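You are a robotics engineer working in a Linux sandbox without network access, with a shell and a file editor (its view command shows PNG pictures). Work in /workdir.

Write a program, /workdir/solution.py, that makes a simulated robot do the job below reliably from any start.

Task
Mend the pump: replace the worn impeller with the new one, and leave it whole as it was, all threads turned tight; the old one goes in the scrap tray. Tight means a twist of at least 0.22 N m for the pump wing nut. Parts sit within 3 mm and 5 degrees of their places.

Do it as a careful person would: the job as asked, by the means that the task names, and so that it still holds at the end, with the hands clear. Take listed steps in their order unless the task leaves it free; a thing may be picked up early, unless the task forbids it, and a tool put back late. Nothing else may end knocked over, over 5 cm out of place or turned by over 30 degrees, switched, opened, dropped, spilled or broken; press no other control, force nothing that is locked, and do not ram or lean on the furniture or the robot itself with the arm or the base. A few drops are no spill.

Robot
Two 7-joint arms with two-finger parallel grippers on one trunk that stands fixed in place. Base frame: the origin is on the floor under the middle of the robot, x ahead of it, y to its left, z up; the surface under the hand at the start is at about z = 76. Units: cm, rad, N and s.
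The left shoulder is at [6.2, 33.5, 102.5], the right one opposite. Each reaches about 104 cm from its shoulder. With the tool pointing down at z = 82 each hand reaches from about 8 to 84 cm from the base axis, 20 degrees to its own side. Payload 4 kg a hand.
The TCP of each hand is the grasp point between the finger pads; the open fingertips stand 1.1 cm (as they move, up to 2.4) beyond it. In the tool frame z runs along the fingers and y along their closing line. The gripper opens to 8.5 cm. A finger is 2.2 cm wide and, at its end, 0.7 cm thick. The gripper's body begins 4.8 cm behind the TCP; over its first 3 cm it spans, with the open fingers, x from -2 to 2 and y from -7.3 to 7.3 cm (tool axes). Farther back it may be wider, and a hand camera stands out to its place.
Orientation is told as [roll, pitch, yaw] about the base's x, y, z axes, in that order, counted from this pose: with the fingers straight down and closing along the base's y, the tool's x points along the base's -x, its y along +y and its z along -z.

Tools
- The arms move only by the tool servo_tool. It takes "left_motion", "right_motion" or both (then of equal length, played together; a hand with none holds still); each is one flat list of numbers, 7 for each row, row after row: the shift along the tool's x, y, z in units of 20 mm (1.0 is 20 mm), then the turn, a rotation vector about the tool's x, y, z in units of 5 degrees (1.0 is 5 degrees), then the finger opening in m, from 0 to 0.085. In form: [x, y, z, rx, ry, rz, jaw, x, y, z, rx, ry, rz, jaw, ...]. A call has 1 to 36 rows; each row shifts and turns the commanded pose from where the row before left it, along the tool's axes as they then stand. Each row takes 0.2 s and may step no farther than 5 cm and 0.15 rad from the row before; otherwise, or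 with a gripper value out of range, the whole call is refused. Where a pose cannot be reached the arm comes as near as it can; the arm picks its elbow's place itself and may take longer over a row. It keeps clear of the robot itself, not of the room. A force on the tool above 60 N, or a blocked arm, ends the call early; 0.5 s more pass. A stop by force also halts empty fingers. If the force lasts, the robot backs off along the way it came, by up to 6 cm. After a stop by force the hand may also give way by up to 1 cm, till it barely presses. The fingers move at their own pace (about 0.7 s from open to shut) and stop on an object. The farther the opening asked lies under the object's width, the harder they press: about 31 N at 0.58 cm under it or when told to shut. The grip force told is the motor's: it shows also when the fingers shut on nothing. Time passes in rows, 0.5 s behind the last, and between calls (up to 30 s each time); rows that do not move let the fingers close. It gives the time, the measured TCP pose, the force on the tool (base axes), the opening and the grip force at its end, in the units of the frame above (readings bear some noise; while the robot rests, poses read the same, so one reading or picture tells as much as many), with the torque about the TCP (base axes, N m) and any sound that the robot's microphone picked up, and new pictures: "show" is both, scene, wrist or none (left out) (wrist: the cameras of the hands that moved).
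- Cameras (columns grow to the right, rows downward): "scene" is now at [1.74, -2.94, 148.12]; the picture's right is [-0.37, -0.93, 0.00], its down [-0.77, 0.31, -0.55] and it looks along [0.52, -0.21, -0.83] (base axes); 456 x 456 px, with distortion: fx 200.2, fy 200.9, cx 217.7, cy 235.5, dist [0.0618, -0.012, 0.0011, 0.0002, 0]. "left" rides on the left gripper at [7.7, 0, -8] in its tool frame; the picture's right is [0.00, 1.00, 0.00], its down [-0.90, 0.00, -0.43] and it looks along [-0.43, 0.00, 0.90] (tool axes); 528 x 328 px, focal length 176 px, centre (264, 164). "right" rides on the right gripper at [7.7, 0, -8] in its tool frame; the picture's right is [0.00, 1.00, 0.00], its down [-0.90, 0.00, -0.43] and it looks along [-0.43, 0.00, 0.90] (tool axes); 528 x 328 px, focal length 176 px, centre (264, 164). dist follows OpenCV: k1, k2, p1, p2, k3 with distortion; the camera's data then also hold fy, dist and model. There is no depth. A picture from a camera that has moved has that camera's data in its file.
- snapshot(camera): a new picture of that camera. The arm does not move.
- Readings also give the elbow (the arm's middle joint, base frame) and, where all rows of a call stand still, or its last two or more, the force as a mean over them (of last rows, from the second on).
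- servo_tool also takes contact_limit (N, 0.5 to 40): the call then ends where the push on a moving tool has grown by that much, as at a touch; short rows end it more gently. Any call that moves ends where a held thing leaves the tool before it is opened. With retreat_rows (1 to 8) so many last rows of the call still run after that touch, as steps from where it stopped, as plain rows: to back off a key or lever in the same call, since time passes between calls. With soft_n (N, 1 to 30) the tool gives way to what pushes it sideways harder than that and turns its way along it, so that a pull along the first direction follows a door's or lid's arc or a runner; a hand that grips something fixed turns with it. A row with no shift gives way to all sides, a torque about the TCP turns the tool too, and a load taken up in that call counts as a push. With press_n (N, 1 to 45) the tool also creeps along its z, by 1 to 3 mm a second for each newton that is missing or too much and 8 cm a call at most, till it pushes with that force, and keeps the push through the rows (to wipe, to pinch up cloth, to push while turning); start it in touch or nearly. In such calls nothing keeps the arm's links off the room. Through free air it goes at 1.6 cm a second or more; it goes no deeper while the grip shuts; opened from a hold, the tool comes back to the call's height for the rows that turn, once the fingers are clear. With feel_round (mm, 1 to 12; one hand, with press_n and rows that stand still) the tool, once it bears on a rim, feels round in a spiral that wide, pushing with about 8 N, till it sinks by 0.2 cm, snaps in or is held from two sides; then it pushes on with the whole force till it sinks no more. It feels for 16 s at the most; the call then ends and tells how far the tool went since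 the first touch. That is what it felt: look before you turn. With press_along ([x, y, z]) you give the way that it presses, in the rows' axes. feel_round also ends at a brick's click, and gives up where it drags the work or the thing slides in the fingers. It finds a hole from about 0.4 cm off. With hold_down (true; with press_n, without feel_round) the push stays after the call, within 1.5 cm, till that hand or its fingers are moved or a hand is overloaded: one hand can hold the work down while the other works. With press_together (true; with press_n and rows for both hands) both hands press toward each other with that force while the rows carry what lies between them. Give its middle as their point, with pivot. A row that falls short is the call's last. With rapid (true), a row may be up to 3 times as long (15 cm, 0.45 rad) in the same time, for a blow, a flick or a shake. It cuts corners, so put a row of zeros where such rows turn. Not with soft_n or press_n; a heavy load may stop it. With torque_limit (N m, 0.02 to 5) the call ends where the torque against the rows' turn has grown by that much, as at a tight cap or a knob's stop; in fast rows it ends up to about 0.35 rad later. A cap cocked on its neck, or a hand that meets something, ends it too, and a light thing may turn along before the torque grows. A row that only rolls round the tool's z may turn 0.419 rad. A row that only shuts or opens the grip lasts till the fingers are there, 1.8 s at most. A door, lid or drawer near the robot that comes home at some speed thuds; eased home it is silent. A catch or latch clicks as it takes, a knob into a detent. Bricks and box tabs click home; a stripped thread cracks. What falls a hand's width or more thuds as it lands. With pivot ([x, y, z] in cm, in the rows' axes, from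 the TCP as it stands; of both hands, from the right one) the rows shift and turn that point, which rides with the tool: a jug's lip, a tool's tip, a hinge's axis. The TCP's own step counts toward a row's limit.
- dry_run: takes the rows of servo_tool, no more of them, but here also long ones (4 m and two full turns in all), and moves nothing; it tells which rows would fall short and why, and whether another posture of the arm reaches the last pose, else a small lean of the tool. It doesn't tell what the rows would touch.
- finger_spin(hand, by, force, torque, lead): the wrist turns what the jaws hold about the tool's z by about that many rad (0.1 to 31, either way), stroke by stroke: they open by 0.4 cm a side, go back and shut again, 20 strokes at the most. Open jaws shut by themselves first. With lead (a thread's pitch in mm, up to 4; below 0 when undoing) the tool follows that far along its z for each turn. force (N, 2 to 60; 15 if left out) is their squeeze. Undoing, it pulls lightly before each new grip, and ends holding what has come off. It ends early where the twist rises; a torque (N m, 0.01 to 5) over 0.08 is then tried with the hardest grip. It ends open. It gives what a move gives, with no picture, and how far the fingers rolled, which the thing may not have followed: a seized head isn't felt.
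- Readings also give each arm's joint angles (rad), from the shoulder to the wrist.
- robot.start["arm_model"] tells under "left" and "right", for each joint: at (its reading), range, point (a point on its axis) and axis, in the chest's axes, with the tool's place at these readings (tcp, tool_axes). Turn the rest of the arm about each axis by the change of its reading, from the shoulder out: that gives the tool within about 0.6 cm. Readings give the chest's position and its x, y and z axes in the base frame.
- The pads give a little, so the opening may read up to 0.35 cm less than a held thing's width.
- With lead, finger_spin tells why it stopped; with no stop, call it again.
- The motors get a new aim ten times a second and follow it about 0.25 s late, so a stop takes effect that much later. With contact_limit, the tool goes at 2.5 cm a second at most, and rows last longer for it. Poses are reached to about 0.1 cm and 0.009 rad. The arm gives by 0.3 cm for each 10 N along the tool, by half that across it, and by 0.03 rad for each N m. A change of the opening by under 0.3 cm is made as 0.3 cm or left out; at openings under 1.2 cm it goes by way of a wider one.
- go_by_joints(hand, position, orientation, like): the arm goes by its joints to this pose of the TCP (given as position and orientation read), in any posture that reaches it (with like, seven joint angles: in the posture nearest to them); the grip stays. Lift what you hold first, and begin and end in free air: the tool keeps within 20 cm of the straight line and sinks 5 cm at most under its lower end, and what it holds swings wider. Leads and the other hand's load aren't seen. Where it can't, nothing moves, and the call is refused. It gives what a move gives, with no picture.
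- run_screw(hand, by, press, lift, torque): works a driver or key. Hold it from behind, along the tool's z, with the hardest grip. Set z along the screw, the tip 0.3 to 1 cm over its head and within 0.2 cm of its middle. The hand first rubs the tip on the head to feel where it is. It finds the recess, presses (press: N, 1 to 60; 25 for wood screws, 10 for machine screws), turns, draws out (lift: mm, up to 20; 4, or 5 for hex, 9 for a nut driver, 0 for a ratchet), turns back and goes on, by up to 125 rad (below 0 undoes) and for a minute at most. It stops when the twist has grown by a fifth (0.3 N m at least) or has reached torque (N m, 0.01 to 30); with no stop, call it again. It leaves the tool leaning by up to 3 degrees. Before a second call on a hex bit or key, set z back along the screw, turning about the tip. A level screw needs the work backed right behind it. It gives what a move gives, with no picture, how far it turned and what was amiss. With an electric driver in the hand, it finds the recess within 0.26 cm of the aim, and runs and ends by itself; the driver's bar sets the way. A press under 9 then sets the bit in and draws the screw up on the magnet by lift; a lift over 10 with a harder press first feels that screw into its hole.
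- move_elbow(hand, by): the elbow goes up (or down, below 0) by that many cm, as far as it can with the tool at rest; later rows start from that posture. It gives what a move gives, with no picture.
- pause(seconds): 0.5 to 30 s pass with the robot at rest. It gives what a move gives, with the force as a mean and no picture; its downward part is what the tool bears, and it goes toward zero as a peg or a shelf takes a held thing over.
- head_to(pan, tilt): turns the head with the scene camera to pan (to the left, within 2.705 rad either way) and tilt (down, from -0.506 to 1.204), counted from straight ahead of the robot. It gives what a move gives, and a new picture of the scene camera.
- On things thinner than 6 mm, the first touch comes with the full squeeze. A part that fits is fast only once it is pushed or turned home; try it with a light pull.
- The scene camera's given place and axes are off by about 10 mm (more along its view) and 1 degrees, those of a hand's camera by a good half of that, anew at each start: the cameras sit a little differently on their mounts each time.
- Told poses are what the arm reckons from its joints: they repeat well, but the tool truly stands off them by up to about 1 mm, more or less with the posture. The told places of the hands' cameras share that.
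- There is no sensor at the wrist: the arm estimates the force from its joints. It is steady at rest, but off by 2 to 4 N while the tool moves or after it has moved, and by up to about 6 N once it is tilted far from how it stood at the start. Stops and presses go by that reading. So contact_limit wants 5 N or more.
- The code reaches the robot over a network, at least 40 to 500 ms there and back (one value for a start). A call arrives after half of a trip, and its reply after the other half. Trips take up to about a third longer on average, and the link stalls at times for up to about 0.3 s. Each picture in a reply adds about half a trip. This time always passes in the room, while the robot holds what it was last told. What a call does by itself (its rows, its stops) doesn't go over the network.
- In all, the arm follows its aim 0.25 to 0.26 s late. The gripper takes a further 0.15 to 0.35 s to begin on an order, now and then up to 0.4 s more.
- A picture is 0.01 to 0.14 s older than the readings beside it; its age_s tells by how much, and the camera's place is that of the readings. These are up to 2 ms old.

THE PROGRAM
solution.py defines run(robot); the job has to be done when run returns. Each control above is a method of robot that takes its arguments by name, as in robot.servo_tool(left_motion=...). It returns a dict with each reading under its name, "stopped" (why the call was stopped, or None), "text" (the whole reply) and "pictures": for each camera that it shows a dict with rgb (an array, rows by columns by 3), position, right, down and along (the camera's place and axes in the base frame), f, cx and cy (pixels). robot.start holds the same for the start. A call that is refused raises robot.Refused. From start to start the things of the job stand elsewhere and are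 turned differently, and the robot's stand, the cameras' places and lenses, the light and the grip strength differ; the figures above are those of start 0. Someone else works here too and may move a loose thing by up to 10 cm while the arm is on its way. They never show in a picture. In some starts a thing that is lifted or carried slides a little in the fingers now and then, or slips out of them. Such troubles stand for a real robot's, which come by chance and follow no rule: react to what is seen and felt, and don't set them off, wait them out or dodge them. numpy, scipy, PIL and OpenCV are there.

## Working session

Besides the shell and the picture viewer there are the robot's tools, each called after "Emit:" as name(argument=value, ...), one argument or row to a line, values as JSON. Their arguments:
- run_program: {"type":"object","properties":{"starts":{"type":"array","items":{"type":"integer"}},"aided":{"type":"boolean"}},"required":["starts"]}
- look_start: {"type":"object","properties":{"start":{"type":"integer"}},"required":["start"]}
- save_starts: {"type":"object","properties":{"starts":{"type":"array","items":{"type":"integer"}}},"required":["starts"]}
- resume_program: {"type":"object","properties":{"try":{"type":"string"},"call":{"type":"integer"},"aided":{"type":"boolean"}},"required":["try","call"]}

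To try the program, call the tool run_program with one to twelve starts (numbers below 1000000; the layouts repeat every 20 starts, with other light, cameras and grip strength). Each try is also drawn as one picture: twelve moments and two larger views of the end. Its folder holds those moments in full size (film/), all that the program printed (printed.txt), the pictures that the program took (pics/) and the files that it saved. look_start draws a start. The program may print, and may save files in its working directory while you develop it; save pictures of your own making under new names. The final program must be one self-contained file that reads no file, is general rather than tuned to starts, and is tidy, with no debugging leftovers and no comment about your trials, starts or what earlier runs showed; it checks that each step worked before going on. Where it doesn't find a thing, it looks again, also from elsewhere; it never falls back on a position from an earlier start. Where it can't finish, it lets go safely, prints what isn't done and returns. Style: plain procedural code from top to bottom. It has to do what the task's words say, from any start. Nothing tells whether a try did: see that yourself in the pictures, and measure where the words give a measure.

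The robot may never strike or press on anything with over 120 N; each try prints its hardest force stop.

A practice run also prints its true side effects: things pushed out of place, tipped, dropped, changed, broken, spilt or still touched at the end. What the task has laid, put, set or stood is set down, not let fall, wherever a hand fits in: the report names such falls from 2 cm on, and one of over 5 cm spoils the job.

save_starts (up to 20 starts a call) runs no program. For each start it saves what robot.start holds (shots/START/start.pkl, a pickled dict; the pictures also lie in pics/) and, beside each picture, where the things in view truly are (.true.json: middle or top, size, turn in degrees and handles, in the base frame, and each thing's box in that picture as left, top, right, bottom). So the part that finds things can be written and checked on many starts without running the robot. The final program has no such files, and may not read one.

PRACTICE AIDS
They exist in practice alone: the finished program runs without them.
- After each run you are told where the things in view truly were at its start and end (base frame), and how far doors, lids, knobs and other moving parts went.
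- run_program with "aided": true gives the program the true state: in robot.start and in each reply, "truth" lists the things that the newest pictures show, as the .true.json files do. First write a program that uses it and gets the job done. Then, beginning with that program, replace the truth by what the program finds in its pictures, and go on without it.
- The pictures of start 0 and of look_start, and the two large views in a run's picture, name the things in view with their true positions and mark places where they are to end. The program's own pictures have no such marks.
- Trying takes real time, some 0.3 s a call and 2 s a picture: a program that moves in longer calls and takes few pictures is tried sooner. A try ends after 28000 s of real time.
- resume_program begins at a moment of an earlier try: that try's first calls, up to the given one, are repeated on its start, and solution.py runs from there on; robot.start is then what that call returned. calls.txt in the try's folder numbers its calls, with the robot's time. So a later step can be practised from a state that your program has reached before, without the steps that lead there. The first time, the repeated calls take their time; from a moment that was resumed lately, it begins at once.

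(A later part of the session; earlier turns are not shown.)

Emit:
run_program(
  starts=[0,1,3,5,8,11,14,16,17,19],
  aided=true,
)

```text
start 0: the program ran to its end; ended at 1809 s after 770 calls; force stops 0; side effects: wj pu impeller on the floor; picture: runs/029_start0/film.png
truly, at the start (base frame, cm): new impeller middle [39.8, -21.4, 77.4], turned -78.0 degrees; strainer cover middle [53.0, -17.5, 90.8], turned -90.0 degrees; pump wing nut middle [53.0, -10.7, 90.9], turned -90.0 degrees; pump wing nut middle [53.0, -24.3, 90.9], turned -90.0 degrees; scrap tray top [49.2, -40.5, 76.4], turned 88.0 degrees; plant label middle [74.2, 12.0, 122.8], turned -87.0 degrees; labels drawer middle [75.6, 9.2, 123.9], slid to 0.0 (shut 0.0, open 11.2); pump leaflet middle [73.9, 1.8, 89.3], turned -91.0 degrees; seed tin middle [73.3, 21.0, 123.4], turned -87.0 degrees; zinnia drawer middle [75.6, 9.2, 130.1], slid to 0.0 (shut 0.0, open 11.2); sunflower drawer middle [75.6, 19.7, 123.9], slid to 0.0 (shut 0.0, open 11.2); spare sump pump middle [54.3, -17.5, 83.4], turned -90.0 degrees; dill drawer middle [75.6, 9.2, 136.3], slid to -0.0 (shut 0.0, open 11.2); seed tin middle [73.3, 21.0, 135.8], turned -91.0 degrees; can press ram middle [78.8, -25.0, 121.1], slid to -0.0 (shut 0.0, open 13.0); basil drawer middle [75.6, 19.7, 136.3], slid to -0.0 (shut 0.0, open 11.2)
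truly, at the end (base frame, cm): new impeller middle [30.3, -15.5, 1.4], turned 139.0 degrees; strainer cover middle [53.0, -17.5, 90.8], turned -90.0 degrees; pump wing nut middle [53.1, -10.7, 90.9], turned -68.0 degrees; pump wing nut middle [52.9, -24.3, 90.9], turned -53.0 degrees; worn impeller middle [53.0, -17.5, 88.7], turned 90.0 degrees; scrap tray top [49.2, -40.5, 76.4], turned 88.0 degrees; spare sump pump middle [54.3, -17.5, 83.4], turned -90.0 degrees; scrap tray middle [49.2, -40.5, 77.1], turned 88.0 degrees; can press ram middle [78.8, -25.0, 121.1], slid to -0.0 (shut 0.0, open 13.0); seed tin middle [73.3, 31.5, 123.4], turned -91.0 degrees; pump leaflet middle [73.9, 1.8, 89.3], turned -91.0 degrees; marigold drawer middle [75.6, 30.2, 123.9], slid to 0.0 (shut 0.0, open 11.2); oily rag middle [58.0, 43.9, 76.7], its own corners [[45.7, 55.1, 76.5], [45.9, 34.3, 76.3], [69.6, 32.0, 76.3], [70.2, 55.7, 76.5]], 85% lying open; seed tin middle [73.3, 21.0, 123.4], turned -87.0 degrees; seed tin middle [73.3, 21.0, 129.6], turned -88.0 degrees; sunflower drawer middle [75.6, 19.7, 123.9], slid to 0.0 (shut 0.0, open 11.2)
truly, parts that move: labels drawer slides from 0 (shut) to 112 (open) mm: 0 at the start, 0 to 0 on the way, 0 at the end; zinnia drawer slides from 0 (shut) to 112 (open) mm: 0 at the start, 0 to 0 on the way, 0 at the end; sunflower drawer slides from 0 (shut) to 112 (open) mm: 0 at the start, 0 to 0 on the way, 0 at the end; dill drawer slides from 0 (shut) to 112 (open) mm: -0 at the start, -0 to -0 on the way, -0 at the end; can press ram slides from 0 (shut) to 130 (open) mm: -0 at the start, -0 to -0 on the way, -0 at the end; basil drawer slides from 0 (shut) to 112 (open) mm: -0 at the start, -0 to -0 on the way, -0 at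 the end; can press lever turns from 0 (shut) to 130 (open) degrees: -0 at the start, -0 to -0 on the way, -0 at the end; boot dryer timer dial turns from 0 (shut) to 120 (open) degrees: 0 at the start, 0 to 0 on the way, 0 at the end
The pump is mended.

start 1: the program ran to its end; ended at 1027 s after 490 calls; force stops 0; side effects: wj pu worn was dropped, not set down; picture: runs/029_start1/film.png
truly, at the start (base frame, cm): new impeller middle [43.1, -39.8, 77.4], turned -123.0 degrees; strainer cover middle [53.0, -17.5, 90.8], turned -90.0 degrees; pump wing nut middle [53.0, -10.7, 90.9], turned -90.0 degrees; pump wing nut middle [53.0, -24.3, 90.9], turned -90.0 degrees; scrap tray top [56.0, -36.6, 76.4], turned -82.0 degrees; spare sump pump middle [54.3, -17.5, 83.4], turned -90.0 degrees; labels drawer middle [75.6, 9.2, 123.9], slid to 0.0 (shut 0.0, open 11.2)
truly, at the end (base frame, cm): new impeller middle [47.6, -25.7, 77.4], turned -99.0 degrees; strainer cover middle [51.0, 10.0, 77.3], turned -90.0 degrees; pump wing nut middle [51.0, -1.6, 76.9], turned -176.0 degrees; pump wing nut middle [44.6, -31.0, 76.9], turned 180.0 degrees; worn impeller middle [56.0, -27.9, 77.7], turned -170.0 degrees; scrap tray top [56.2, -36.8, 76.4], turned -81.0 degrees; spare sump pump middle [54.3, -17.5, 83.4], turned -90.0 degrees; scrap tray middle [56.2, -36.8, 77.1], turned -81.0 degrees; can press ram middle [78.8, -25.0, 121.1], slid to -0.0 (shut 0.0, open 13.0); oily rag middle [58.0, 43.9, 76.7], its own corners [[45.7, 55.1, 76.5], [45.9, 34.3, 76.3], [69.6, 32.0, 76.3], [70.2, 55.7, 76.5]], 85% lying open; pump leaflet middle [73.6, 6.5, 89.3], turned -91.0 degrees; sunflower drawer middle [75.6, 19.7, 123.9], slid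 to 0.0 (shut 0.0, open 11.2); plant label middle [74.2, 9.0, 122.8], turned -92.0 degrees
truly, parts that move: labels drawer slides from 0 (shut) to 112 (open) mm: 0 at the start, 0 to 0 on the way, 0 at the end; can press ram slides from 0 (shut) to 130 (open) mm: -0 at the start, -0 to -0 on the way, -0 at the end; boot dryer timer dial turns from 0 (shut) to 120 (open) degrees: 0 at the start, 0 to 0 on the way, 0 at the end; sunflower drawer slides from 0 (shut) to 112 (open) mm: 0 at the start, 0 to 0 on the way, 0 at the end
Stopped: the new impeller is nowhere to be seen. Not done: put in new impeller, put on cover, put on nut, put on nut

start 3: the program ran to its end; ended at 1534 s after 618 calls; force stops 0; side effects: none; picture: runs/029_start3/film.png
truly, at the start (base frame, cm): new impeller middle [47.1, -42.7, 77.4], turned 2.0 degrees; strainer cover middle [53.0, -17.5, 90.8], turned -90.0 degrees; pump wing nut middle [53.0, -10.7, 90.9], turned -90.0 degrees; pump wing nut middle [53.0, -24.3, 90.9], turned -90.0 degrees; scrap tray top [62.9, -36.2, 76.4], turned -66.0 degrees; plant label middle [74.2, 9.0, 122.8], turned -92.0 degrees; plant label middle [74.2, 12.0, 122.8], turned -87.0 degrees; labels drawer middle [75.6, 9.2, 123.9], slid to 0.0 (shut 0.0, open 11.2); spare sump pump middle [54.3, -17.5, 83.4], turned -90.0 degrees; zinnia drawer middle [75.6, 9.2, 130.1], slid to 0.0 (shut 0.0, open 11.2); can press ram middle [78.8, -25.0, 121.1], slid to -0.0 (shut 0.0, open 13.0); aster drawer middle [75.6, 19.7, 130.1], slid to -0.0 (shut 0.0, open 11.2); pump leaflet middle [74.1, 5.0, 89.3], turned -91.0 degrees; seed tin middle [73.3, 21.1, 135.8], turned -91.0 degrees; basil drawer middle [75.6, 19.7, 136.3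], slid to -0.0 (shut 0.0, open 11.2)
truly, at the end (base frame, cm): new impeller middle [53.1, -17.4, 88.7], turned 30.0 degrees; strainer cover middle [53.2, -17.4, 90.8], turned -90.0 degrees; pump wing nut middle [53.1, -10.6, 90.9], turned -83.0 degrees; pump wing nut middle [53.1, -24.2, 90.9], turned -75.0 degrees; worn impeller middle [62.6, -36.1, 77.8], turned -30.0 degrees; scrap tray top [62.9, -36.2, 76.4], turned -66.0 degrees; spare sump pump middle [54.4, -17.4, 83.4], turned -90.0 degrees; scrap tray middle [62.9, -36.2, 77.1], turned -66.0 degrees; can press ram middle [78.8, -25.0, 121.1], slid to -0.0 (shut 0.0, open 13.0); seed tin middle [73.3, 42.1, 123.4], turned -92.0 degrees; seed tin middle [73.3, 31.6, 123.4], turned -91.0 degrees; poppy drawer middle [75.6, 40.8, 123.9], slid to -0.0 (shut 0.0, open 11.2); seed tin middle [73.3, 31.6, 129.6], turned -92.0 degrees; marigold drawer middle [75.6, 30.3, 123.9], slid to 0.0 (shut 0.0, open 11.2); oily rag middle [58.0, 43.9, 76.7], its own corners [[45.7, 55.1, 76.5], [45.9, 34.3, 76.3], [69.6, 32.0, 76.3], [70.2, 55.7, 76.5]], 85% lying open; seed tin middle [73.3, 21.1, 123.4], turned -87.0 degrees
truly, parts that move: labels drawer slides from 0 (shut) to 112 (open) mm: 0 at the start, 0 to 0 on the way, 0 at the end; zinnia drawer slides from 0 (shut) to 112 (open) mm: 0 at the start, 0 to 0 on the way, 0 at the end; can press ram slides from 0 (shut) to 130 (open) mm: -0 at the start, -0 to -0 on the way, -0 at the end; aster drawer slides from 0 (shut) to 112 (open) mm: -0 at the start, -0 to -0 on the way, -0 at the end; basil drawer slides from 0 (shut) to 112 (open) mm: -0 at the start, -0 to -0 on the way, -0 at the end; poppy drawer slides from 0 (shut) to 112 (open) mm: -0 at the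 start, -0 to -0 on the way, -0 at the end; marigold drawer slides from 0 (shut) to 112 (open) mm: 0 at the start, 0 to 0 on the way, 0 at the end; onion drawer slides from 0 (shut) to 112 (open) mm: -0 at the start, -0 to -0 on the way, -0 at the end
The pump is mended.

start 5: the program ran to its end; ended at 1402 s after 605 calls; force stops 0; side effects: none; picture: runs/029_start5/film.png
truly, at the start (base frame, cm): new impeller middle [45.1, -37.5, 77.4], turned -118.0 degrees; strainer cover middle [53.0, -17.5, 90.8], turned -90.0 degrees; pump wing nut middle [53.0, -10.7, 90.9], turned -90.0 degrees; pump wing nut middle [53.0, -24.3, 90.9], turned -90.0 degrees; scrap tray top [71.9, -33.4, 76.4], turned -54.0 degrees; plant label middle [74.2, 9.0, 122.8], turned -92.0 degrees; plant label middle [74.2, 12.0, 122.8], turned -87.0 degrees; labels drawer middle [75.6, 9.2, 123.9], slid to 0.0 (shut 0.0, open 11.2); pump leaflet middle [73.7, 1.8, 89.3], turned -89.0 degrees; spare sump pump middle [54.3, -17.5, 83.4], turned -90.0 degrees; zinnia drawer middle [75.6, 9.2, 130.1], slid to 0.0 (shut 0.0, open 11.2); sunflower drawer middle [75.6, 19.7, 123.9], slid to 0.0 (shut 0.0, open 11.2); dill drawer middle [75.6, 9.2, 136.3], slid to -0.0 (shut 0.0, open 11.2); can press ram middle [78.8, -25.0, 121.1], slid to -0.0 (shut 0.0, open 13.0); seed tin middle [73.3, 21.0, 135.8], turned -91.0 degrees; basil drawer middle [75.6, 19.7, 136.3], slid to -0.0 (shut 0.0, open 11.2)
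truly, at the end (base frame, cm): new impeller middle [52.9, -17.5, 88.7], turned -150.0 degrees; strainer cover middle [52.8, -17.5, 90.8], turned 90.0 degrees; pump wing nut middle [52.9, -10.7, 90.9], turned -75.0 degrees; pump wing nut middle [52.9, -24.3, 90.9], turned -57.0 degrees; worn impeller middle [71.4, -33.7, 77.8], turned 118.0 degrees; scrap tray top [71.5, -33.6, 76.4], turned -54.0 degrees; spare sump pump middle [54.2, -17.5, 83.4], turned -90.0 degrees; can press ram middle [78.8, -25.0, 121.1], slid to -0.0 (shut 0.0, open 13.0); scrap tray middle [71.5, -33.6, 77.1], turned -54.0 degrees; seed tin middle [73.3, 31.5, 123.4], turned -91.0 degrees; pump leaflet middle [73.8, 1.8, 89.3], turned -89.0 degrees; marigold drawer middle [75.6, 30.2, 123.9], slid to 0.0 (shut 0.0, open 11.2); oily rag middle [58.0, 43.9, 76.7], its own corners [[45.7, 55.1, 76.5], [45.9, 34.3, 76.3], [69.6, 32.0, 76.3], [70.2, 55.7, 76.5]], 85% lying open; seed tin middle [73.3, 21.0, 123.4], turned -87.0 degrees; seed tin middle [73.3, 21.0, 129.6], turned -88.0 degrees; sunflower drawer middle [75.6, 19.7, 123.9], slid to 0.0 (shut 0.0, open 11.2)
truly, parts that move: labels drawer slides from 0 (shut) to 112 (open) mm: 0 at the start, 0 to 0 on the way, 0 at the end; zinnia drawer slides from 0 (shut) to 112 (open) mm: 0 at the start, 0 to 0 on the way, 0 at the end; sunflower drawer slides from 0 (shut) to 112 (open) mm: 0 at the start, 0 to 0 on the way, 0 at the end; dill drawer slides from 0 (shut) to 112 (open) mm: -0 at the start, -0 to -0 on the way, -0 at the end; can press ram slides from 0 (shut) to 130 (open) mm: -0 at the start, -0 to -0 on the way, -0 at the end; basil drawer slides from 0 (shut) to 112 (open) mm: -0 at the start, -0 to -0 on the way, -0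 at the end; boot dryer timer dial turns from 0 (shut) to 120 (open) degrees: 0 at the start, 0 to 0 on the way, 0 at the end; marigold drawer slides from 0 (shut) to 112 (open) mm: 0 at the start, 0 to 0 on the way, 0 at the end
The pump is mended.

start 8: the program ran to its end; ended at 1547 s after 741 calls; force stops 0; side effects: none; picture: runs/029_start8/film.png
truly, at the start (base frame, cm): new impeller middle [41.8, -35.7, 77.4], turned 36.0 degrees; strainer cover middle [53.0, -17.5, 90.8], turned -90.0 degrees; pump wing nut middle [53.0, -10.7, 90.9], turned -90.0 degrees; pump wing nut middle [53.0, -24.3, 90.9], turned -90.0 degrees; scrap tray top [67.9, -35.1, 76.4], turned -97.0 degrees; plant label middle [74.2, 9.0, 122.8], turned -92.0 degrees; plant label middle [74.2, 12.0, 122.8], turned -87.0 degrees; labels drawer middle [75.6, 9.2, 123.9], slid to 0.0 (shut 0.0, open 11.2); seed tin middle [73.3, 10.5, 129.6], turned -90.0 degrees; zinnia drawer middle [75.6, 9.2, 130.1], slid to 0.0 (shut 0.0, open 11.2); seed tin middle [73.3, 21.0, 123.4], turned -87.0 degrees; spare sump pump middle [54.3, -17.5, 83.4], turned -90.0 degrees; sunflower drawer middle [75.6, 19.7, 123.9], slid to 0.0 (shut 0.0, open 11.2); dill drawer middle [75.6, 9.2, 136.3], slid to -0.0 (shut 0.0, open 11.2); aster drawer middle [75.6, 19.7, 130.1], slid to -0.0 (shut 0.0, open 11.2); can press ram middle [78.8, -25.0, 121.1], slid to -0.0 (shut 0.0, open 13.0)
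truly, at the end (base frame, cm): new impeller middle [66.9, -35.3, 77.8], turned 177.0 degrees; strainer cover middle [51.1, 10.5, 77.3], turned -89.0 degrees; pump wing nut middle [50.8, -1.4, 76.9], turned -173.0 degrees; pump wing nut middle [51.0, -33.5, 76.9], turned 180.0 degrees; worn impeller middle [54.1, -20.7, 91.1], turned -50.0 degrees; scrap tray top [67.2, -34.9, 76.4], turned -97.0 degrees; spare sump pump middle [54.3, -17.5, 83.4], turned -90.0 degrees; can press ram middle [78.8, -25.0, 121.1], slid to -0.0 (shut 0.0, open 13.0); scrap tray middle [67.2, -34.9, 77.1], turned -97.0 degrees; oily rag middle [58.0, 43.9, 76.7], its own corners [[45.7, 55.1, 76.5], [45.9, 34.3, 76.3], [69.6, 32.0, 76.3], [70.2, 55.7, 76.5]], 85% lying open; seed tin middle [73.3, 21.0, 123.4], turned -87.0 degrees; pump leaflet middle [73.6, 6.5, 89.3], turned -90.0 degrees; seed tin middle [73.3, 21.0, 129.6], turned -88.0 degrees; sunflower drawer middle [75.6, 19.7, 123.9], slid to 0.0 (shut 0.0, open 11.2); plant label middle [74.2, 9.0, 122.8], turned -92.0 degrees
truly, parts that move: labels drawer slides from 0 (shut) to 112 (open) mm: 0 at the start, 0 to 0 on the way, 0 at the end; zinnia drawer slides from 0 (shut) to 112 (open) mm: 0 at the start, 0 to 0 on the way, 0 at the end; sunflower drawer slides from 0 (shut) to 112 (open) mm: 0 at the start, 0 to 0 on the way, 0 at the end; dill drawer slides from 0 (shut) to 112 (open) mm: -0 at the start, -0 to -0 on the way, -0 at the end; aster drawer slides from 0 (shut) to 112 (open) mm: -0 at the start, -0 to -0 on the way, -0 at the end; can press ram slides from 0 (shut) to 130 (open) mm: -0 at the start, -0 to -0 on the way, -0 at the end; boot dryer timer dial turns from 0 (shut) to 120 (open) degrees: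 0 at the start, 0 to 0 on the way, 0 at the end
Stopped: a step failed again and again. Not done: scrap worn impeller, put in new impeller, put on cover, put on nut, put on nut

start 11: the program ran to its end; ended at 599 s after 290 calls; force stops 0; side effects: wj pu worn was dropped, not set down; picture: runs/029_start11/film.png
truly, at the start (base frame, cm): new impeller middle [39.6, -21.7, 77.4], turned -60.0 degrees; strainer cover middle [53.0, -17.5, 90.8], turned -90.0 degrees; pump wing nut middle [53.0, -10.7, 90.9], turned -90.0 degrees; pump wing nut middle [53.0, -24.3, 90.9], turned -90.0 degrees; scrap tray top [73.3, -27.8, 76.4], turned -90.0 degrees; spare sump pump middle [54.3, -17.5, 83.4], turned -90.0 degrees; labels drawer middle [75.6, 9.2, 123.9], slid to 0.0 (shut 0.0, open 11.2); pump leaflet middle [73.6, 6.5, 89.3], turned -90.0 degrees; zinnia drawer middle [75.6, 9.2, 130.1], slid to 0.0 (shut 0.0, open 11.2); sunflower drawer middle [75.6, 19.7, 123.9], slid to 0.0 (shut 0.0, open 11.2); can press ram middle [78.8, -25.0, 121.1], slid to -0.0 (shut 0.0, open 13.0); seed tin middle [73.3, 10.6, 135.8], turned -87.0 degrees; seed tin middle [73.3, 21.1, 129.6], turned -88.0 degrees; dill drawer middle [75.6, 9.2, 136.3], slid to -0.0 (shut 0.0, open 11.2); aster drawer middle [75.6, 19.7, 130.1], slid to -0.0 (shut 0.0, open 11.2); seed tin middle [73.3, 21.1, 135.8], turned -91.0 degrees
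truly, at the end (base frame, cm): new impeller middle [39.6, -21.7, 77.4], turned -60.0 degrees; strainer cover middle [51.0, 10.5, 77.3], turned -90.0 degrees; pump wing nut middle [51.0, -1.4, 76.9], turned 180.0 degrees; pump wing nut middle [51.0, -33.4, 76.9], turned 180.0 degrees; worn impeller middle [56.7, -31.2, 77.4], turned -87.0 degrees; scrap tray top [73.3, -27.8, 76.4], turned -90.0 degrees; spare sump pump middle [54.3, -17.5, 83.4], turned -90.0 degrees; can press ram middle [78.8, -25.0, 121.1], slid to -0.0 (shut 0.0, open 13.0); seed tin middle [73.3, 42.1, 123.4], turned -92.0 degrees; scrap tray middle [73.3, -27.8, 77.1], turned -90.0 degrees; seed tin middle [73.3, 31.6, 123.4], turned -91.0 degrees; poppy drawer middle [75.6, 40.8, 123.9], slid to -0.0 (shut 0.0, open 11.2); seed tin middle [73.3, 31.6, 129.6], turned -92.0 degrees; marigold drawer middle [75.6, 30.3, 123.9], slid to 0.0 (shut 0.0, open 11.2); oily rag middle [58.0, 43.9, 76.7], its own corners [[45.7, 55.1, 76.5], [45.9, 34.3, 76.3], [69.6, 32.0, 76.3], [70.2, 55.7, 76.5]], 85% lying open; seed tin middle [73.3, 21.1, 123.4], turned -87.0 degrees
truly, parts that move: labels drawer slides from 0 (shut) to 112 (open) mm: 0 at the start, 0 to 0 on the way, 0 at the end; zinnia drawer slides from 0 (shut) to 112 (open) mm: 0 at the start, 0 to 0 on the way, 0 at the end; sunflower drawer slides from 0 (shut) to 112 (open) mm: 0 at the start, 0 to 0 on the way, 0 at the end; can press ram slides from 0 (shut) to 130 (open) mm: -0 at the start, -0 to -0 on the way, -0 at the end; dill drawer slides from 0 (shut) to 112 (open) mm: -0 at the start, -0 to -0 on the way, -0 at the end; aster drawer slides from 0 (shut) to 112 (open) mm: -0 at the start, -0 to -0 on the way, -0 at the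 end; poppy drawer slides from 0 (shut) to 112 (open) mm: -0 at the start, -0 to -0 on the way, -0 at the end; marigold drawer slides from 0 (shut) to 112 (open) mm: 0 at the start, 0 to 0 on the way, 0 at the end
Stopped: the worn impeller is nowhere to be seen. Not done: scrap worn impeller, put in new impeller, put on cover, put on nut, put on nut

start 14: the program ran to its end; ended at 1305 s after 569 calls; force stops 0; side effects: none; picture: runs/029_start14/film.png
truly, at the start (base frame, cm): new impeller middle [45.4, -37.3, 77.4], turned 45.0 degrees; strainer cover middle [53.0, -22.5, 90.8], turned -90.0 degrees; pump wing nut middle [53.0, -15.7, 90.9], turned -90.0 degrees; pump wing nut middle [53.0, -29.3, 90.9], turned -90.0 degrees; scrap tray top [60.4, -45.3, 76.4], turned -83.0 degrees; spare sump pump middle [54.3, -22.5, 83.4], turned -90.0 degrees; labels drawer middle [75.6, 4.3, 123.9], slid to 0.0 (shut 0.0, open 11.2); pump leaflet middle [73.0, 0.1, 89.3], turned -90.0 degrees; can press ram middle [78.8, -30.0, 121.1], slid to -0.0 (shut 0.0, open 13.0); dill drawer middle [75.6, 4.3, 136.3], slid to -0.0 (shut 0.0, open 11.2)
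truly, at the end (base frame, cm): new impeller middle [53.0, -22.5, 88.7], turned -30.0 degrees; strainer cover middle [46.7, -1.9, 77.3], turned -107.0 degrees; pump wing nut middle [55.7, -8.3, 76.7], turned -40.0 degrees; pump wing nut middle [46.8, -31.4, 76.7], turned 165.0 degrees; worn impeller middle [60.3, -45.3, 77.8], turned -120.0 degrees; scrap tray top [60.4, -45.3, 76.4], turned -83.0 degrees; spare sump pump middle [54.3, -22.5, 83.4], turned -90.0 degrees; scrap tray middle [60.4, -45.3, 77.1], turned -83.0 degrees; can press ram middle [78.8, -30.0, 121.1], slid to -0.0 (shut 0.0, open 13.0); oily rag middle [58.0, 38.9, 76.7], its own corners [[45.7, 50.1, 76.5], [45.9, 29.3, 76.3], [69.6, 27.0, 76.3], [70.2, 50.7, 76.5]], 85% lying open; pump leaflet middle [73.0, 0.1, 89.3], turned -90.0 degrees; plant label middle [74.2, 4.0, 122.8], turned -92.0 degrees
truly, parts that move: labels drawer slides from 0 (shut) to 112 (open) mm: 0 at the start, 0 to 0 on the way, 0 at the end; can press ram slides from 0 (shut) to 130 (open) mm: -0 at the start, -0 to -0 on the way, -0 at the end; dill drawer slides from 0 (shut) to 112 (open) mm: -0 at the start, -0 to -0 on the way, -0 at the end; boot dryer timer dial turns from 0 (shut) to 120 (open) degrees: 0 at the start, 0 to 0 on the way, 0 at the end
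Stopped: a step failed again and again. Not done: put on cover, put on nut, put on nut

start 16: the program ran to its end; ended at 1486 s after 688 calls; force stops 0; side effects: none; picture: runs/029_start16/film.png
truly, at the start (base frame, cm): new impeller middle [50.0, -35.7, 77.4], turned -166.0 degrees; strainer cover middle [53.0, -17.5, 90.8], turned -90.0 degrees; pump wing nut middle [53.0, -10.7, 90.9], turned -90.0 degrees; pump wing nut middle [53.0, -24.3, 90.9], turned -90.0 degrees; scrap tray top [66.4, -34.5, 76.4], turned -81.0 degrees; plant label middle [74.2, 9.0, 122.8], turned -92.0 degrees; plant label middle [74.2, 12.0, 122.8], turned -87.0 degrees; labels drawer middle [75.6, 9.2, 123.9], slid to 0.0 (shut 0.0, open 11.2); zinnia drawer middle [75.6, 9.2, 130.1], slid to 0.0 (shut 0.0, open 11.2); spare sump pump middle [54.3, -17.5, 83.4], turned -90.0 degrees; pump leaflet middle [73.6, 6.5, 89.3], turned -90.0 degrees; dill drawer middle [75.6, 9.2, 136.3], slid to -0.0 (shut 0.0, open 11.2); aster drawer middle [75.6, 19.7, 130.1], slid to -0.0 (shut 0.0, open 11.2); can press ram middle [78.8, -25.0, 121.1], slid to -0.0 (shut 0.0, open 13.0); seed tin middle [73.3, 21.1, 135.8], turned -91.0 degrees; basil drawer middle [75.6, 19.7, 136.3], slid to -0.0 (shut 0.0, open 11.2)
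truly, at the end (base frame, cm): new impeller middle [53.0, -17.5, 88.7], turned -151.0 degrees; strainer cover middle [53.1, -17.5, 90.8], turned -90.0 degrees; pump wing nut middle [53.0, -10.7, 90.9], turned 106.0 degrees; pump wing nut middle [53.0, -24.3, 90.9], turned 106.0 degrees; worn impeller middle [66.3, -34.4, 77.8], turned -3.0 degrees; scrap tray top [66.4, -34.5, 76.4], turned -81.0 degrees; spare sump pump middle [54.3, -17.5, 83.4], turned -90.0 degrees; scrap tray middle [66.4, -34.5, 77.1], turned -81.0 degrees; can press ram middle [78.8, -25.0, 121.1], slid to -0.0 (shut 0.0, open 13.0); seed tin middle [73.3, 42.1, 123.4], turned -92.0 degrees; seed tin middle [73.3, 31.6, 123.4], turned -91.0 degrees; poppy drawer middle [75.6, 40.8, 123.9], slid to -0.0 (shut 0.0, open 11.2); seed tin middle [73.3, 31.6, 129.6], turned -92.0 degrees; marigold drawer middle [75.6, 30.3, 123.9], slid to 0.0 (shut 0.0, open 11.2); oily rag middle [58.0, 43.9, 76.7], its own corners [[45.7, 55.1, 76.5], [45.9, 34.3, 76.3], [69.6, 32.0, 76.3], [70.2, 55.7, 76.5]], 85% lying open; seed tin middle [73.3, 21.1, 123.4], turned -87.0 degrees
truly, parts that move: labels drawer slides from 0 (shut) to 112 (open) mm: 0 at the start, 0 to 0 on the way, 0 at the end; zinnia drawer slides from 0 (shut) to 112 (open) mm: 0 at the start, 0 to 0 on the way, 0 at the end; dill drawer slides from 0 (shut) to 112 (open) mm: -0 at the start, -0 to -0 on the way, -0 at the end; aster drawer slides from 0 (shut) to 112 (open) mm: -0 at the start, -0 to -0 on the way, -0 at the end; can press ram slides from 0 (shut) to 130 (open) mm: -0 at the start, -0 to -0 on the way, -0 at the end; basil drawer slides from 0 (shut) to 112 (open) mm: -0 at the start, -0 to -0 on the way, -0 at the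 end; poppy drawer slides from 0 (shut) to 112 (open) mm: -0 at the start, -0 to -0 on the way, -0 at the end; marigold drawer slides from 0 (shut) to 112 (open) mm: 0 at the start, 0 to 0 on the way, 0 at the end
The pump is mended.

start 17: the program ran to its end; ended at 1358 s after 649 calls; force stops 0; side effects: none; picture: runs/029_start17/film.png
truly, at the start (base frame, cm): new impeller middle [39.7, -41.7, 77.4], turned -166.0 degrees; strainer cover middle [53.0, -22.5, 90.8], turned -90.0 degrees; pump wing nut middle [53.0, -15.7, 90.9], turned -90.0 degrees; pump wing nut middle [53.0, -29.3, 90.9], turned -90.0 degrees; scrap tray top [54.1, -41.0, 76.4], turned -72.0 degrees; plant label middle [74.2, 4.0, 122.8], turned -92.0 degrees; plant label middle [74.2, 7.0, 122.8], turned -87.0 degrees; labels drawer middle [75.6, 4.2, 123.9], slid to 0.0 (shut 0.0, open 11.2); pump leaflet middle [74.1, -0.8, 89.3], turned -90.0 degrees; zinnia drawer middle [75.6, 4.2, 130.1], slid to 0.0 (shut 0.0, open 11.2); spare sump pump middle [54.3, -22.5, 83.4], turned -90.0 degrees; dill drawer middle [75.6, 4.2, 136.3], slid to -0.0 (shut 0.0, open 11.2); scrap tray middle [54.1, -41.0, 77.1], turned -72.0 degrees; can press ram middle [78.8, -30.0, 121.1], slid to -0.0 (shut 0.0, open 13.0)
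truly, at the end (base frame, cm): new impeller middle [53.0, -22.4, 88.7], turned 89.0 degrees; strainer cover middle [53.0, -22.4, 90.8], turned -90.0 degrees; pump wing nut middle [53.0, -15.7, 90.9], turned -63.0 degrees; pump wing nut middle [53.0, -29.3, 90.9], turned 116.0 degrees; worn impeller middle [54.3, -41.0, 77.8], turned -120.0 degrees; scrap tray top [54.2, -41.0, 76.4], turned -72.0 degrees; spare sump pump middle [54.3, -22.5, 83.4], turned -90.0 degrees; scrap tray middle [54.2, -41.0, 77.1], turned -72.0 degrees; can press ram middle [78.8, -30.0, 121.1], slid to -0.0 (shut 0.0, open 13.0); oily rag middle [58.0, 38.9, 76.7], its own corners [[45.7, 50.1, 76.5], [45.9, 29.3, 76.3], [69.6, 27.0, 76.3], [70.2, 50.7, 76.5]], 85% lying open; pump leaflet middle [74.1, -0.8, 89.3], turned -90.0 degrees; seed tin middle [73.3, 16.0, 123.4], turned -87.0 degrees; plant label middle [74.2, 4.0, 122.8], turned -92.0 degrees
truly, parts that move: labels drawer slides from 0 (shut) to 112 (open) mm: 0 at the start, 0 to 0 on the way, 0 at the end; zinnia drawer slides from 0 (shut) to 112 (open) mm: 0 at the start, 0 to 0 on the way, 0 at the end; dill drawer slides from 0 (shut) to 112 (open) mm: -0 at the start, -0 to -0 on the way, -0 at the end; can press ram slides from 0 (shut) to 130 (open) mm: -0 at the start, -0 to -0 on the way, -0 at the end; boot dryer timer dial turns from 0 (shut) to 120 (open) degrees: 0 at the start, 0 to 0 on the way, 0 at the end
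The pump is mended.

start 19: the program ran to its end; ended at 1403 s after 624 calls; force stops 0; side effects: none; picture: runs/029_start19/film.png
truly, at the start (base frame, cm): new impeller middle [41.7, -43.2, 77.4], turned 95.0 degrees; strainer cover middle [53.0, -22.5, 90.8], turned -90.0 degrees; pump wing nut middle [53.0, -15.7, 90.9], turned -90.0 degrees; pump wing nut middle [53.0, -29.3, 90.9], turned -90.0 degrees; scrap tray top [63.7, -42.0, 76.4], turned -75.0 degrees; labels drawer middle [75.6, 4.2, 123.9], slid to 0.0 (shut 0.0, open 11.2); spare sump pump middle [54.3, -22.5, 83.4], turned -90.0 degrees; pump leaflet middle [73.3, 3.3, 89.3], turned -89.0 degrees; zinnia drawer middle [75.6, 4.2, 130.1], slid to 0.0 (shut 0.0, open 11.2); seed tin middle [73.3, 16.0, 123.4], turned -87.0 degrees; sunflower drawer middle [75.6, 14.7, 123.9], slid to 0.0 (shut 0.0, open 11.2); seed tin middle [73.3, 5.5, 135.8], turned -87.0 degrees; seed tin middle [73.3, 16.0, 129.6], turned -88.0 degrees; can press ram middle [78.8, -30.0, 121.1], slid to -0.0 (shut 0.0, open 13.0); dill drawer middle [75.6, 4.2, 136.3], slid to -0.0 (shut 0.0, open 11.2); aster drawer middle [75.6, 14.7, 130.1], slid to -0.0 (shut 0.0, open 11.2)
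truly, at the end (base frame, cm): new impeller middle [52.9, -22.5, 88.7], turned 89.0 degrees; strainer cover middle [52.9, -22.5, 90.8], turned -90.0 degrees; pump wing nut middle [53.0, -15.7, 90.9], turned 121.0 degrees; pump wing nut middle [52.9, -29.3, 90.9], turned -74.0 degrees; worn impeller middle [63.9, -42.0, 77.8], turned 118.0 degrees; scrap tray top [63.7, -42.0, 76.4], turned -75.0 degrees; spare sump pump middle [54.3, -22.5, 83.4], turned -90.0 degrees; scrap tray middle [63.7, -42.0, 77.1], turned -75.0 degrees; can press ram middle [78.8, -30.0, 121.1], slid to -0.0 (shut 0.0, open 13.0); oily rag middle [58.0, 38.9, 76.7], its own corners [[45.7, 50.1, 76.5], [45.9, 29.3, 76.3], [69.6, 27.0, 76.3], [70.2, 50.7, 76.5]], 85% lying open; marigold drawer middle [75.6, 25.2, 123.9], slid to 0.0 (shut 0.0, open 11.2); pump leaflet middle [73.3, 3.3, 89.3], turned -89.0 degrees; seed tin middle [73.3, 16.0, 123.4], turned -87.0 degrees; plant label middle [74.2, 4.0, 122.8], turned -92.0 degrees
truly, parts that move: labels drawer slides from 0 (shut) to 112 (open) mm: 0 at the start, 0 to 0 on the way, 0 at the end; zinnia drawer slides from 0 (shut) to 112 (open) mm: 0 at the start, 0 to 0 on the way, 0 at the end; sunflower drawer slides from 0 (shut) to 112 (open) mm: 0 at the start, 0 to 0 on the way, 0 at the end; can press ram slides from 0 (shut) to 130 (open) mm: -0 at the start, -0 to -0 on the way, -0 at the end; dill drawer slides from 0 (shut) to 112 (open) mm: -0 at the start, -0 to -0 on the way, -0 at the end; aster drawer slides from 0 (shut) to 112 (open) mm: -0 at the start, -0 to -0 on the way, -0 at the end; boot dryer timer dial turns from 0 (shut) to 120 (open) degrees: 0 at the start, 0 to 0 on the way, 0 at the end; marigold drawer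 slides from 0 (shut) to 112 (open) mm: 0 at the start, 0 to 0 on the way, 0 at the end
The pump is mended.
```

```bash
cd /workdir; ls; ls runs | tail -20; wc -l src/*; cat src/a_head.py
```

```text
__pycache__
dev
pics
runs
shots
solution.py
src
start0
024_start18
024_start2
024_start4
024_start6
024_start7
024_start9
025_start11
026_start8
027_start19
028_start19
029_start0
029_start1
029_start11
029_start14
029_start16
029_start17
029_start19
029_start3
029_start5
029_start8
  196 src/a_head.py
  296 src/b_see.py
  176 src/c_move.py
  697 src/d_job.py
   32 src/z_dev.py
 1397 total
"""Mend the pump with the right arm: take off the wing nuts and the cover, swap the impeller,
and close the pump again. Parts are found by fitting their edges to the hand camera's pictures.

Lengths are in cm and angles in rad. A pose is a pair (position, rotation matrix); a part's own
frame has its origin in the middle of its foot and z up.
"""
from contextlib import suppress

import cv2
import numpy as np
from scipy.ndimage import map_coordinates
from scipy.optimize import least_squares
from scipy.spatial.transform import Rotation

PI = np.pi
UP = np.array([0.0, 0.0, 1.0])
DOWN = np.diag([-1.0, 1.0, -1.0])       # the tool's axes when it points down at yaw 0
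CAMERA = np.array([7.68, 0.0, -8.0])    # the hand camera's told place in the tool frame
FINGERTIP = 2.45                        # how far the nearly shut fingers reach beyond the TCP
BENCH, FRONT = 76.0, 35.0               # the bench's height and the x of its front edge

# The pump, with heights counted from the bench.
SEAT = 11.3                             # the impeller's foot
RIM = 13.5                              # the cover's foot
PLATE = 14.0                            # a tight nut's foot
STUD_TOP = 14.8
BOSS_TOP = 16.1                         # the top of the cover's strainer
STUD = 6.8                              # from the pump's axis to each stud

state = {}


class Trouble(Exception):
    """The job cannot go on."""


class Mishap(Exception):
    """A step went wrong and has to be begun again."""


# ---------------------------------------------------------------- geometry

def spin(angle):
    return Rotation.from_rotvec([0, 0, angle]).as_matrix()


def turn(vector):
    return Rotation.from_rotvec(vector).as_matrix()


def wrap(angle, period, middle=0.0):
    """The angle, changed by whole periods to lie nearest to middle."""
    return middle + (angle - middle + period / 2) % period - period / 2


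def yaw_of(pose):
    return np.arctan2(pose[1][1, 0], pose[1][0, 0])


def tilt_of(pose):
    return np.arccos(np.clip(pose[1][2, 2], -1, 1))


def apart(a, b):
    """The level distance between two points."""
    return np.hypot(a[0] - b[0], a[1] - b[1])


def standing(point, z, yaw=0.0):
    return np.array([point[0], point[1], z]), spin(yaw)


def chain(a, b):
    return a[0] + a[1] @ b[0], a[1] @ b[1]


def inverse(pose):
    return -pose[1].T @ pose[0], pose[1].T


def place(pose, points):
    return points @ pose[1].T + pose[0]


def raised(pose, by):
    return pose[0] + by * UP, pose[1]


# ---------------------------------------------------------------- the parts' shapes
# An edge point is [x, y, z, outward normal (3), z of the outline where its wall faces the
# camera]; the last is NaN where the outline is then of no use.

def arc(centre, radius, count, start=0.0, end=2 * PI, facing=None):
    angle = start + (np.arange(count) + 0.5) / count * (end - start)
    out = np.c_[np.cos(angle), np.sin(angle), 0 * angle]
    return np.c_[centre + radius * out, out, np.full(count, centre[2] if facing is None else facing)]


def eared_disc(z, facing=np.nan):
    half = [arc([0, 0, z], 6.19, 30, 0.22, PI - 0.22, facing),
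            arc([STUD, 0, z], 1.08, 18, -1.7, 1.7, facing)]
    half = np.concatenate(half)
    return np.concatenate([half, half * [-1, -1, 1, -1, -1, 1, 1]])


def strainer_holes():
    return np.concatenate([arc(spin(2 * PI * k / count) @ [radius, 0, 2.6], 0.17, 6)
                           for radius, count in ((0.8, 6), (1.7, 12)) for k in range(count)])


def impeller_edges(disc):
    radius = np.linspace(1.5, 3.35, 9)
    edges = [arc([0, 0, 2.8], 1.11, 24), disc]
    for vane in range(6):
        angle = vane * PI / 3 - 0.572 + 0.375 * (radius - 2.3)
        out = np.c_[np.cos(angle), np.sin(angle), 0 * angle]
        across = np.cross(UP, out) - 0.375 * radius[:, None] * out
        across /= np.linalg.norm(across, axis=1)[:, None]
        for side in (across, -across):
            edges.append(np.c_[radius[:, None] * out + 1.5 * UP + 0.155 * side, side, 1.5 + 0 * radius])
    return np.concatenate(edges)


def tray_edges():
    along = np.linspace(-0.8, 0.8, 14)
    half = ([[6.5 * a, 5.25, 2.2, 0, 1, 0, 0] for a in along]
            + [[6.5, 5.25 * a, 2.2, 1, 0, 0, 0] for a in along])
    return np.concatenate([half, np.array(half) * [-1, -1, 1, -1, -1, 1, 1]])


def nut_solids():
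    """The corners of the nut's convex pieces: the hub and the two wings."""
    hub = np.concatenate([arc([0, 0, z], 0.68, 20)[:, :3] for z in (0, 0.85)])
    profile = [(0.5, 0.1), (1.35, 0.62), (1.72, 1.3), (1.56, 1.72), (1.22, 1.78), (0.5, 0.85)]
    wing = np.array([[x, y, z] for x, z in profile for y in (-0.18, 0.18)])
    return [hub, wing, wing * [-1, 1, 1]]


# shade: mixes of red, green and blue, in the least of which the part stands out;
# middle and radius: its blob in a picture; period: its symmetry;
# bulk: the radius and height of what the hand must keep clear of;
# grip: the TCP's height over its foot; across: the hand's yaw on it;
# opening and width: the jaws before and after they shut on it;
# slack: its play in yaw on the pump; perches: the heights at which it may lie on the pump;
# good: the share of its edges that has to agree with a picture, if not the usual one.
COVER = dict(name='cover', edges=np.r_[eared_disc(0.5), strainer_holes()], outline=eared_disc(0.5),
             shade=[(-0.4, -0.3, -0.3)], middle=0.5, radius=6.2, period=PI, bulk=(2.75, 2.6),
             grip=3.1, across=PI / 2, opening=6.9, width=5.45, slack=0.15, perches=(RIM, STUD_TOP))
HOUSING = dict(name='pump', edges=eared_disc(0.0), shade=[(-1.0, 0.5, 0.0)],
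               middle=0.0, radius=6.2, period=PI)
NEW = dict(name='new impeller', edges=impeller_edges(arc([0, 0, 0.4], 3.61, 42, facing=0.0)),
           shade=[(-0.3, 0.3, 1.0)],
           middle=0.8, radius=3.6, period=PI / 3, bulk=(3.6, 2.5),
           grip=4.15, across=0.0, opening=3.6, width=2.2, slack=0.8, perches=(SEAT, RIM))
WORN = dict(NEW, name='worn impeller', edges=impeller_edges(arc([0, 0, 0.3], 3.61, 42) * [1, 1, 1, -1, -1, 1, 1]),
            shade=[(1.4, 0.3, 0.0)], blob=[(-0.6, 0.0, 0.0), (0.8, -1.6, 0.0)], opening=4.2)
TRAY = dict(name='scrap tray', edges=tray_edges(), shade=[(1.0, -1.2, 0.2)],
            middle=1.5, radius=5.8, period=PI, bulk=(6.5, 2.2))
NUTS = [dict(name=name, side=side, solids=nut_solids(), middle=0.8, radius=0.9, period=PI, bulk=(1.75, 1.8),
             grip=2.62, across=0.0, opening=3.0, width=1.3, perches=(PLATE, BOSS_TOP), good=0.4)
        for name, side in (('first wing nut', 1), ('second wing nut', -1))]

PARTS = (*NUTS, COVER, NEW, WORN, TRAY)

# The ways in which a nut can lie: upright, on its side and on its wing tips.
NUT_RESTS = [turn([tilt, 0, 0]) for tilt in (0.0, 2.06, PI)]

# The cover's edges when it leans steeply and when it lies upside down, and the tilts from which on it does.
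LEANING_EDGES, LEANING = arc([0, 0, 0.5], 6.19, 72, facing=0.0), 0.6
UPTURNED_EDGES, UPTURNED = eared_disc(0.0, 0.5), 2.2
COVER_HULL = np.r_[eared_disc(0.0), arc([0, 0, 2.6], 2.7, 12)][:, :3]


def is_nut(part):
    return 'side' in part


def middle_of(part, pose):
    return place(pose, part['middle'] * UP)


def lowest(part, pose):
    """The height of the part's lowest point."""
    if is_nut(part):
        points = np.concatenate(part['solids'])
    else:
        points = COVER_HULL if part is COVER else arc([0, 0, 0], part['radius'], 16)[:, :3]
    return place(pose, points)[:, 2].min()


def lying(part, point, level, axes):
    """The pose with these axes in which the part rests on that level, its middle over the point."""
    pose = point - axes @ (part['middle'] * UP), axes
    return raised(pose, level - lowest(part, pose))
```

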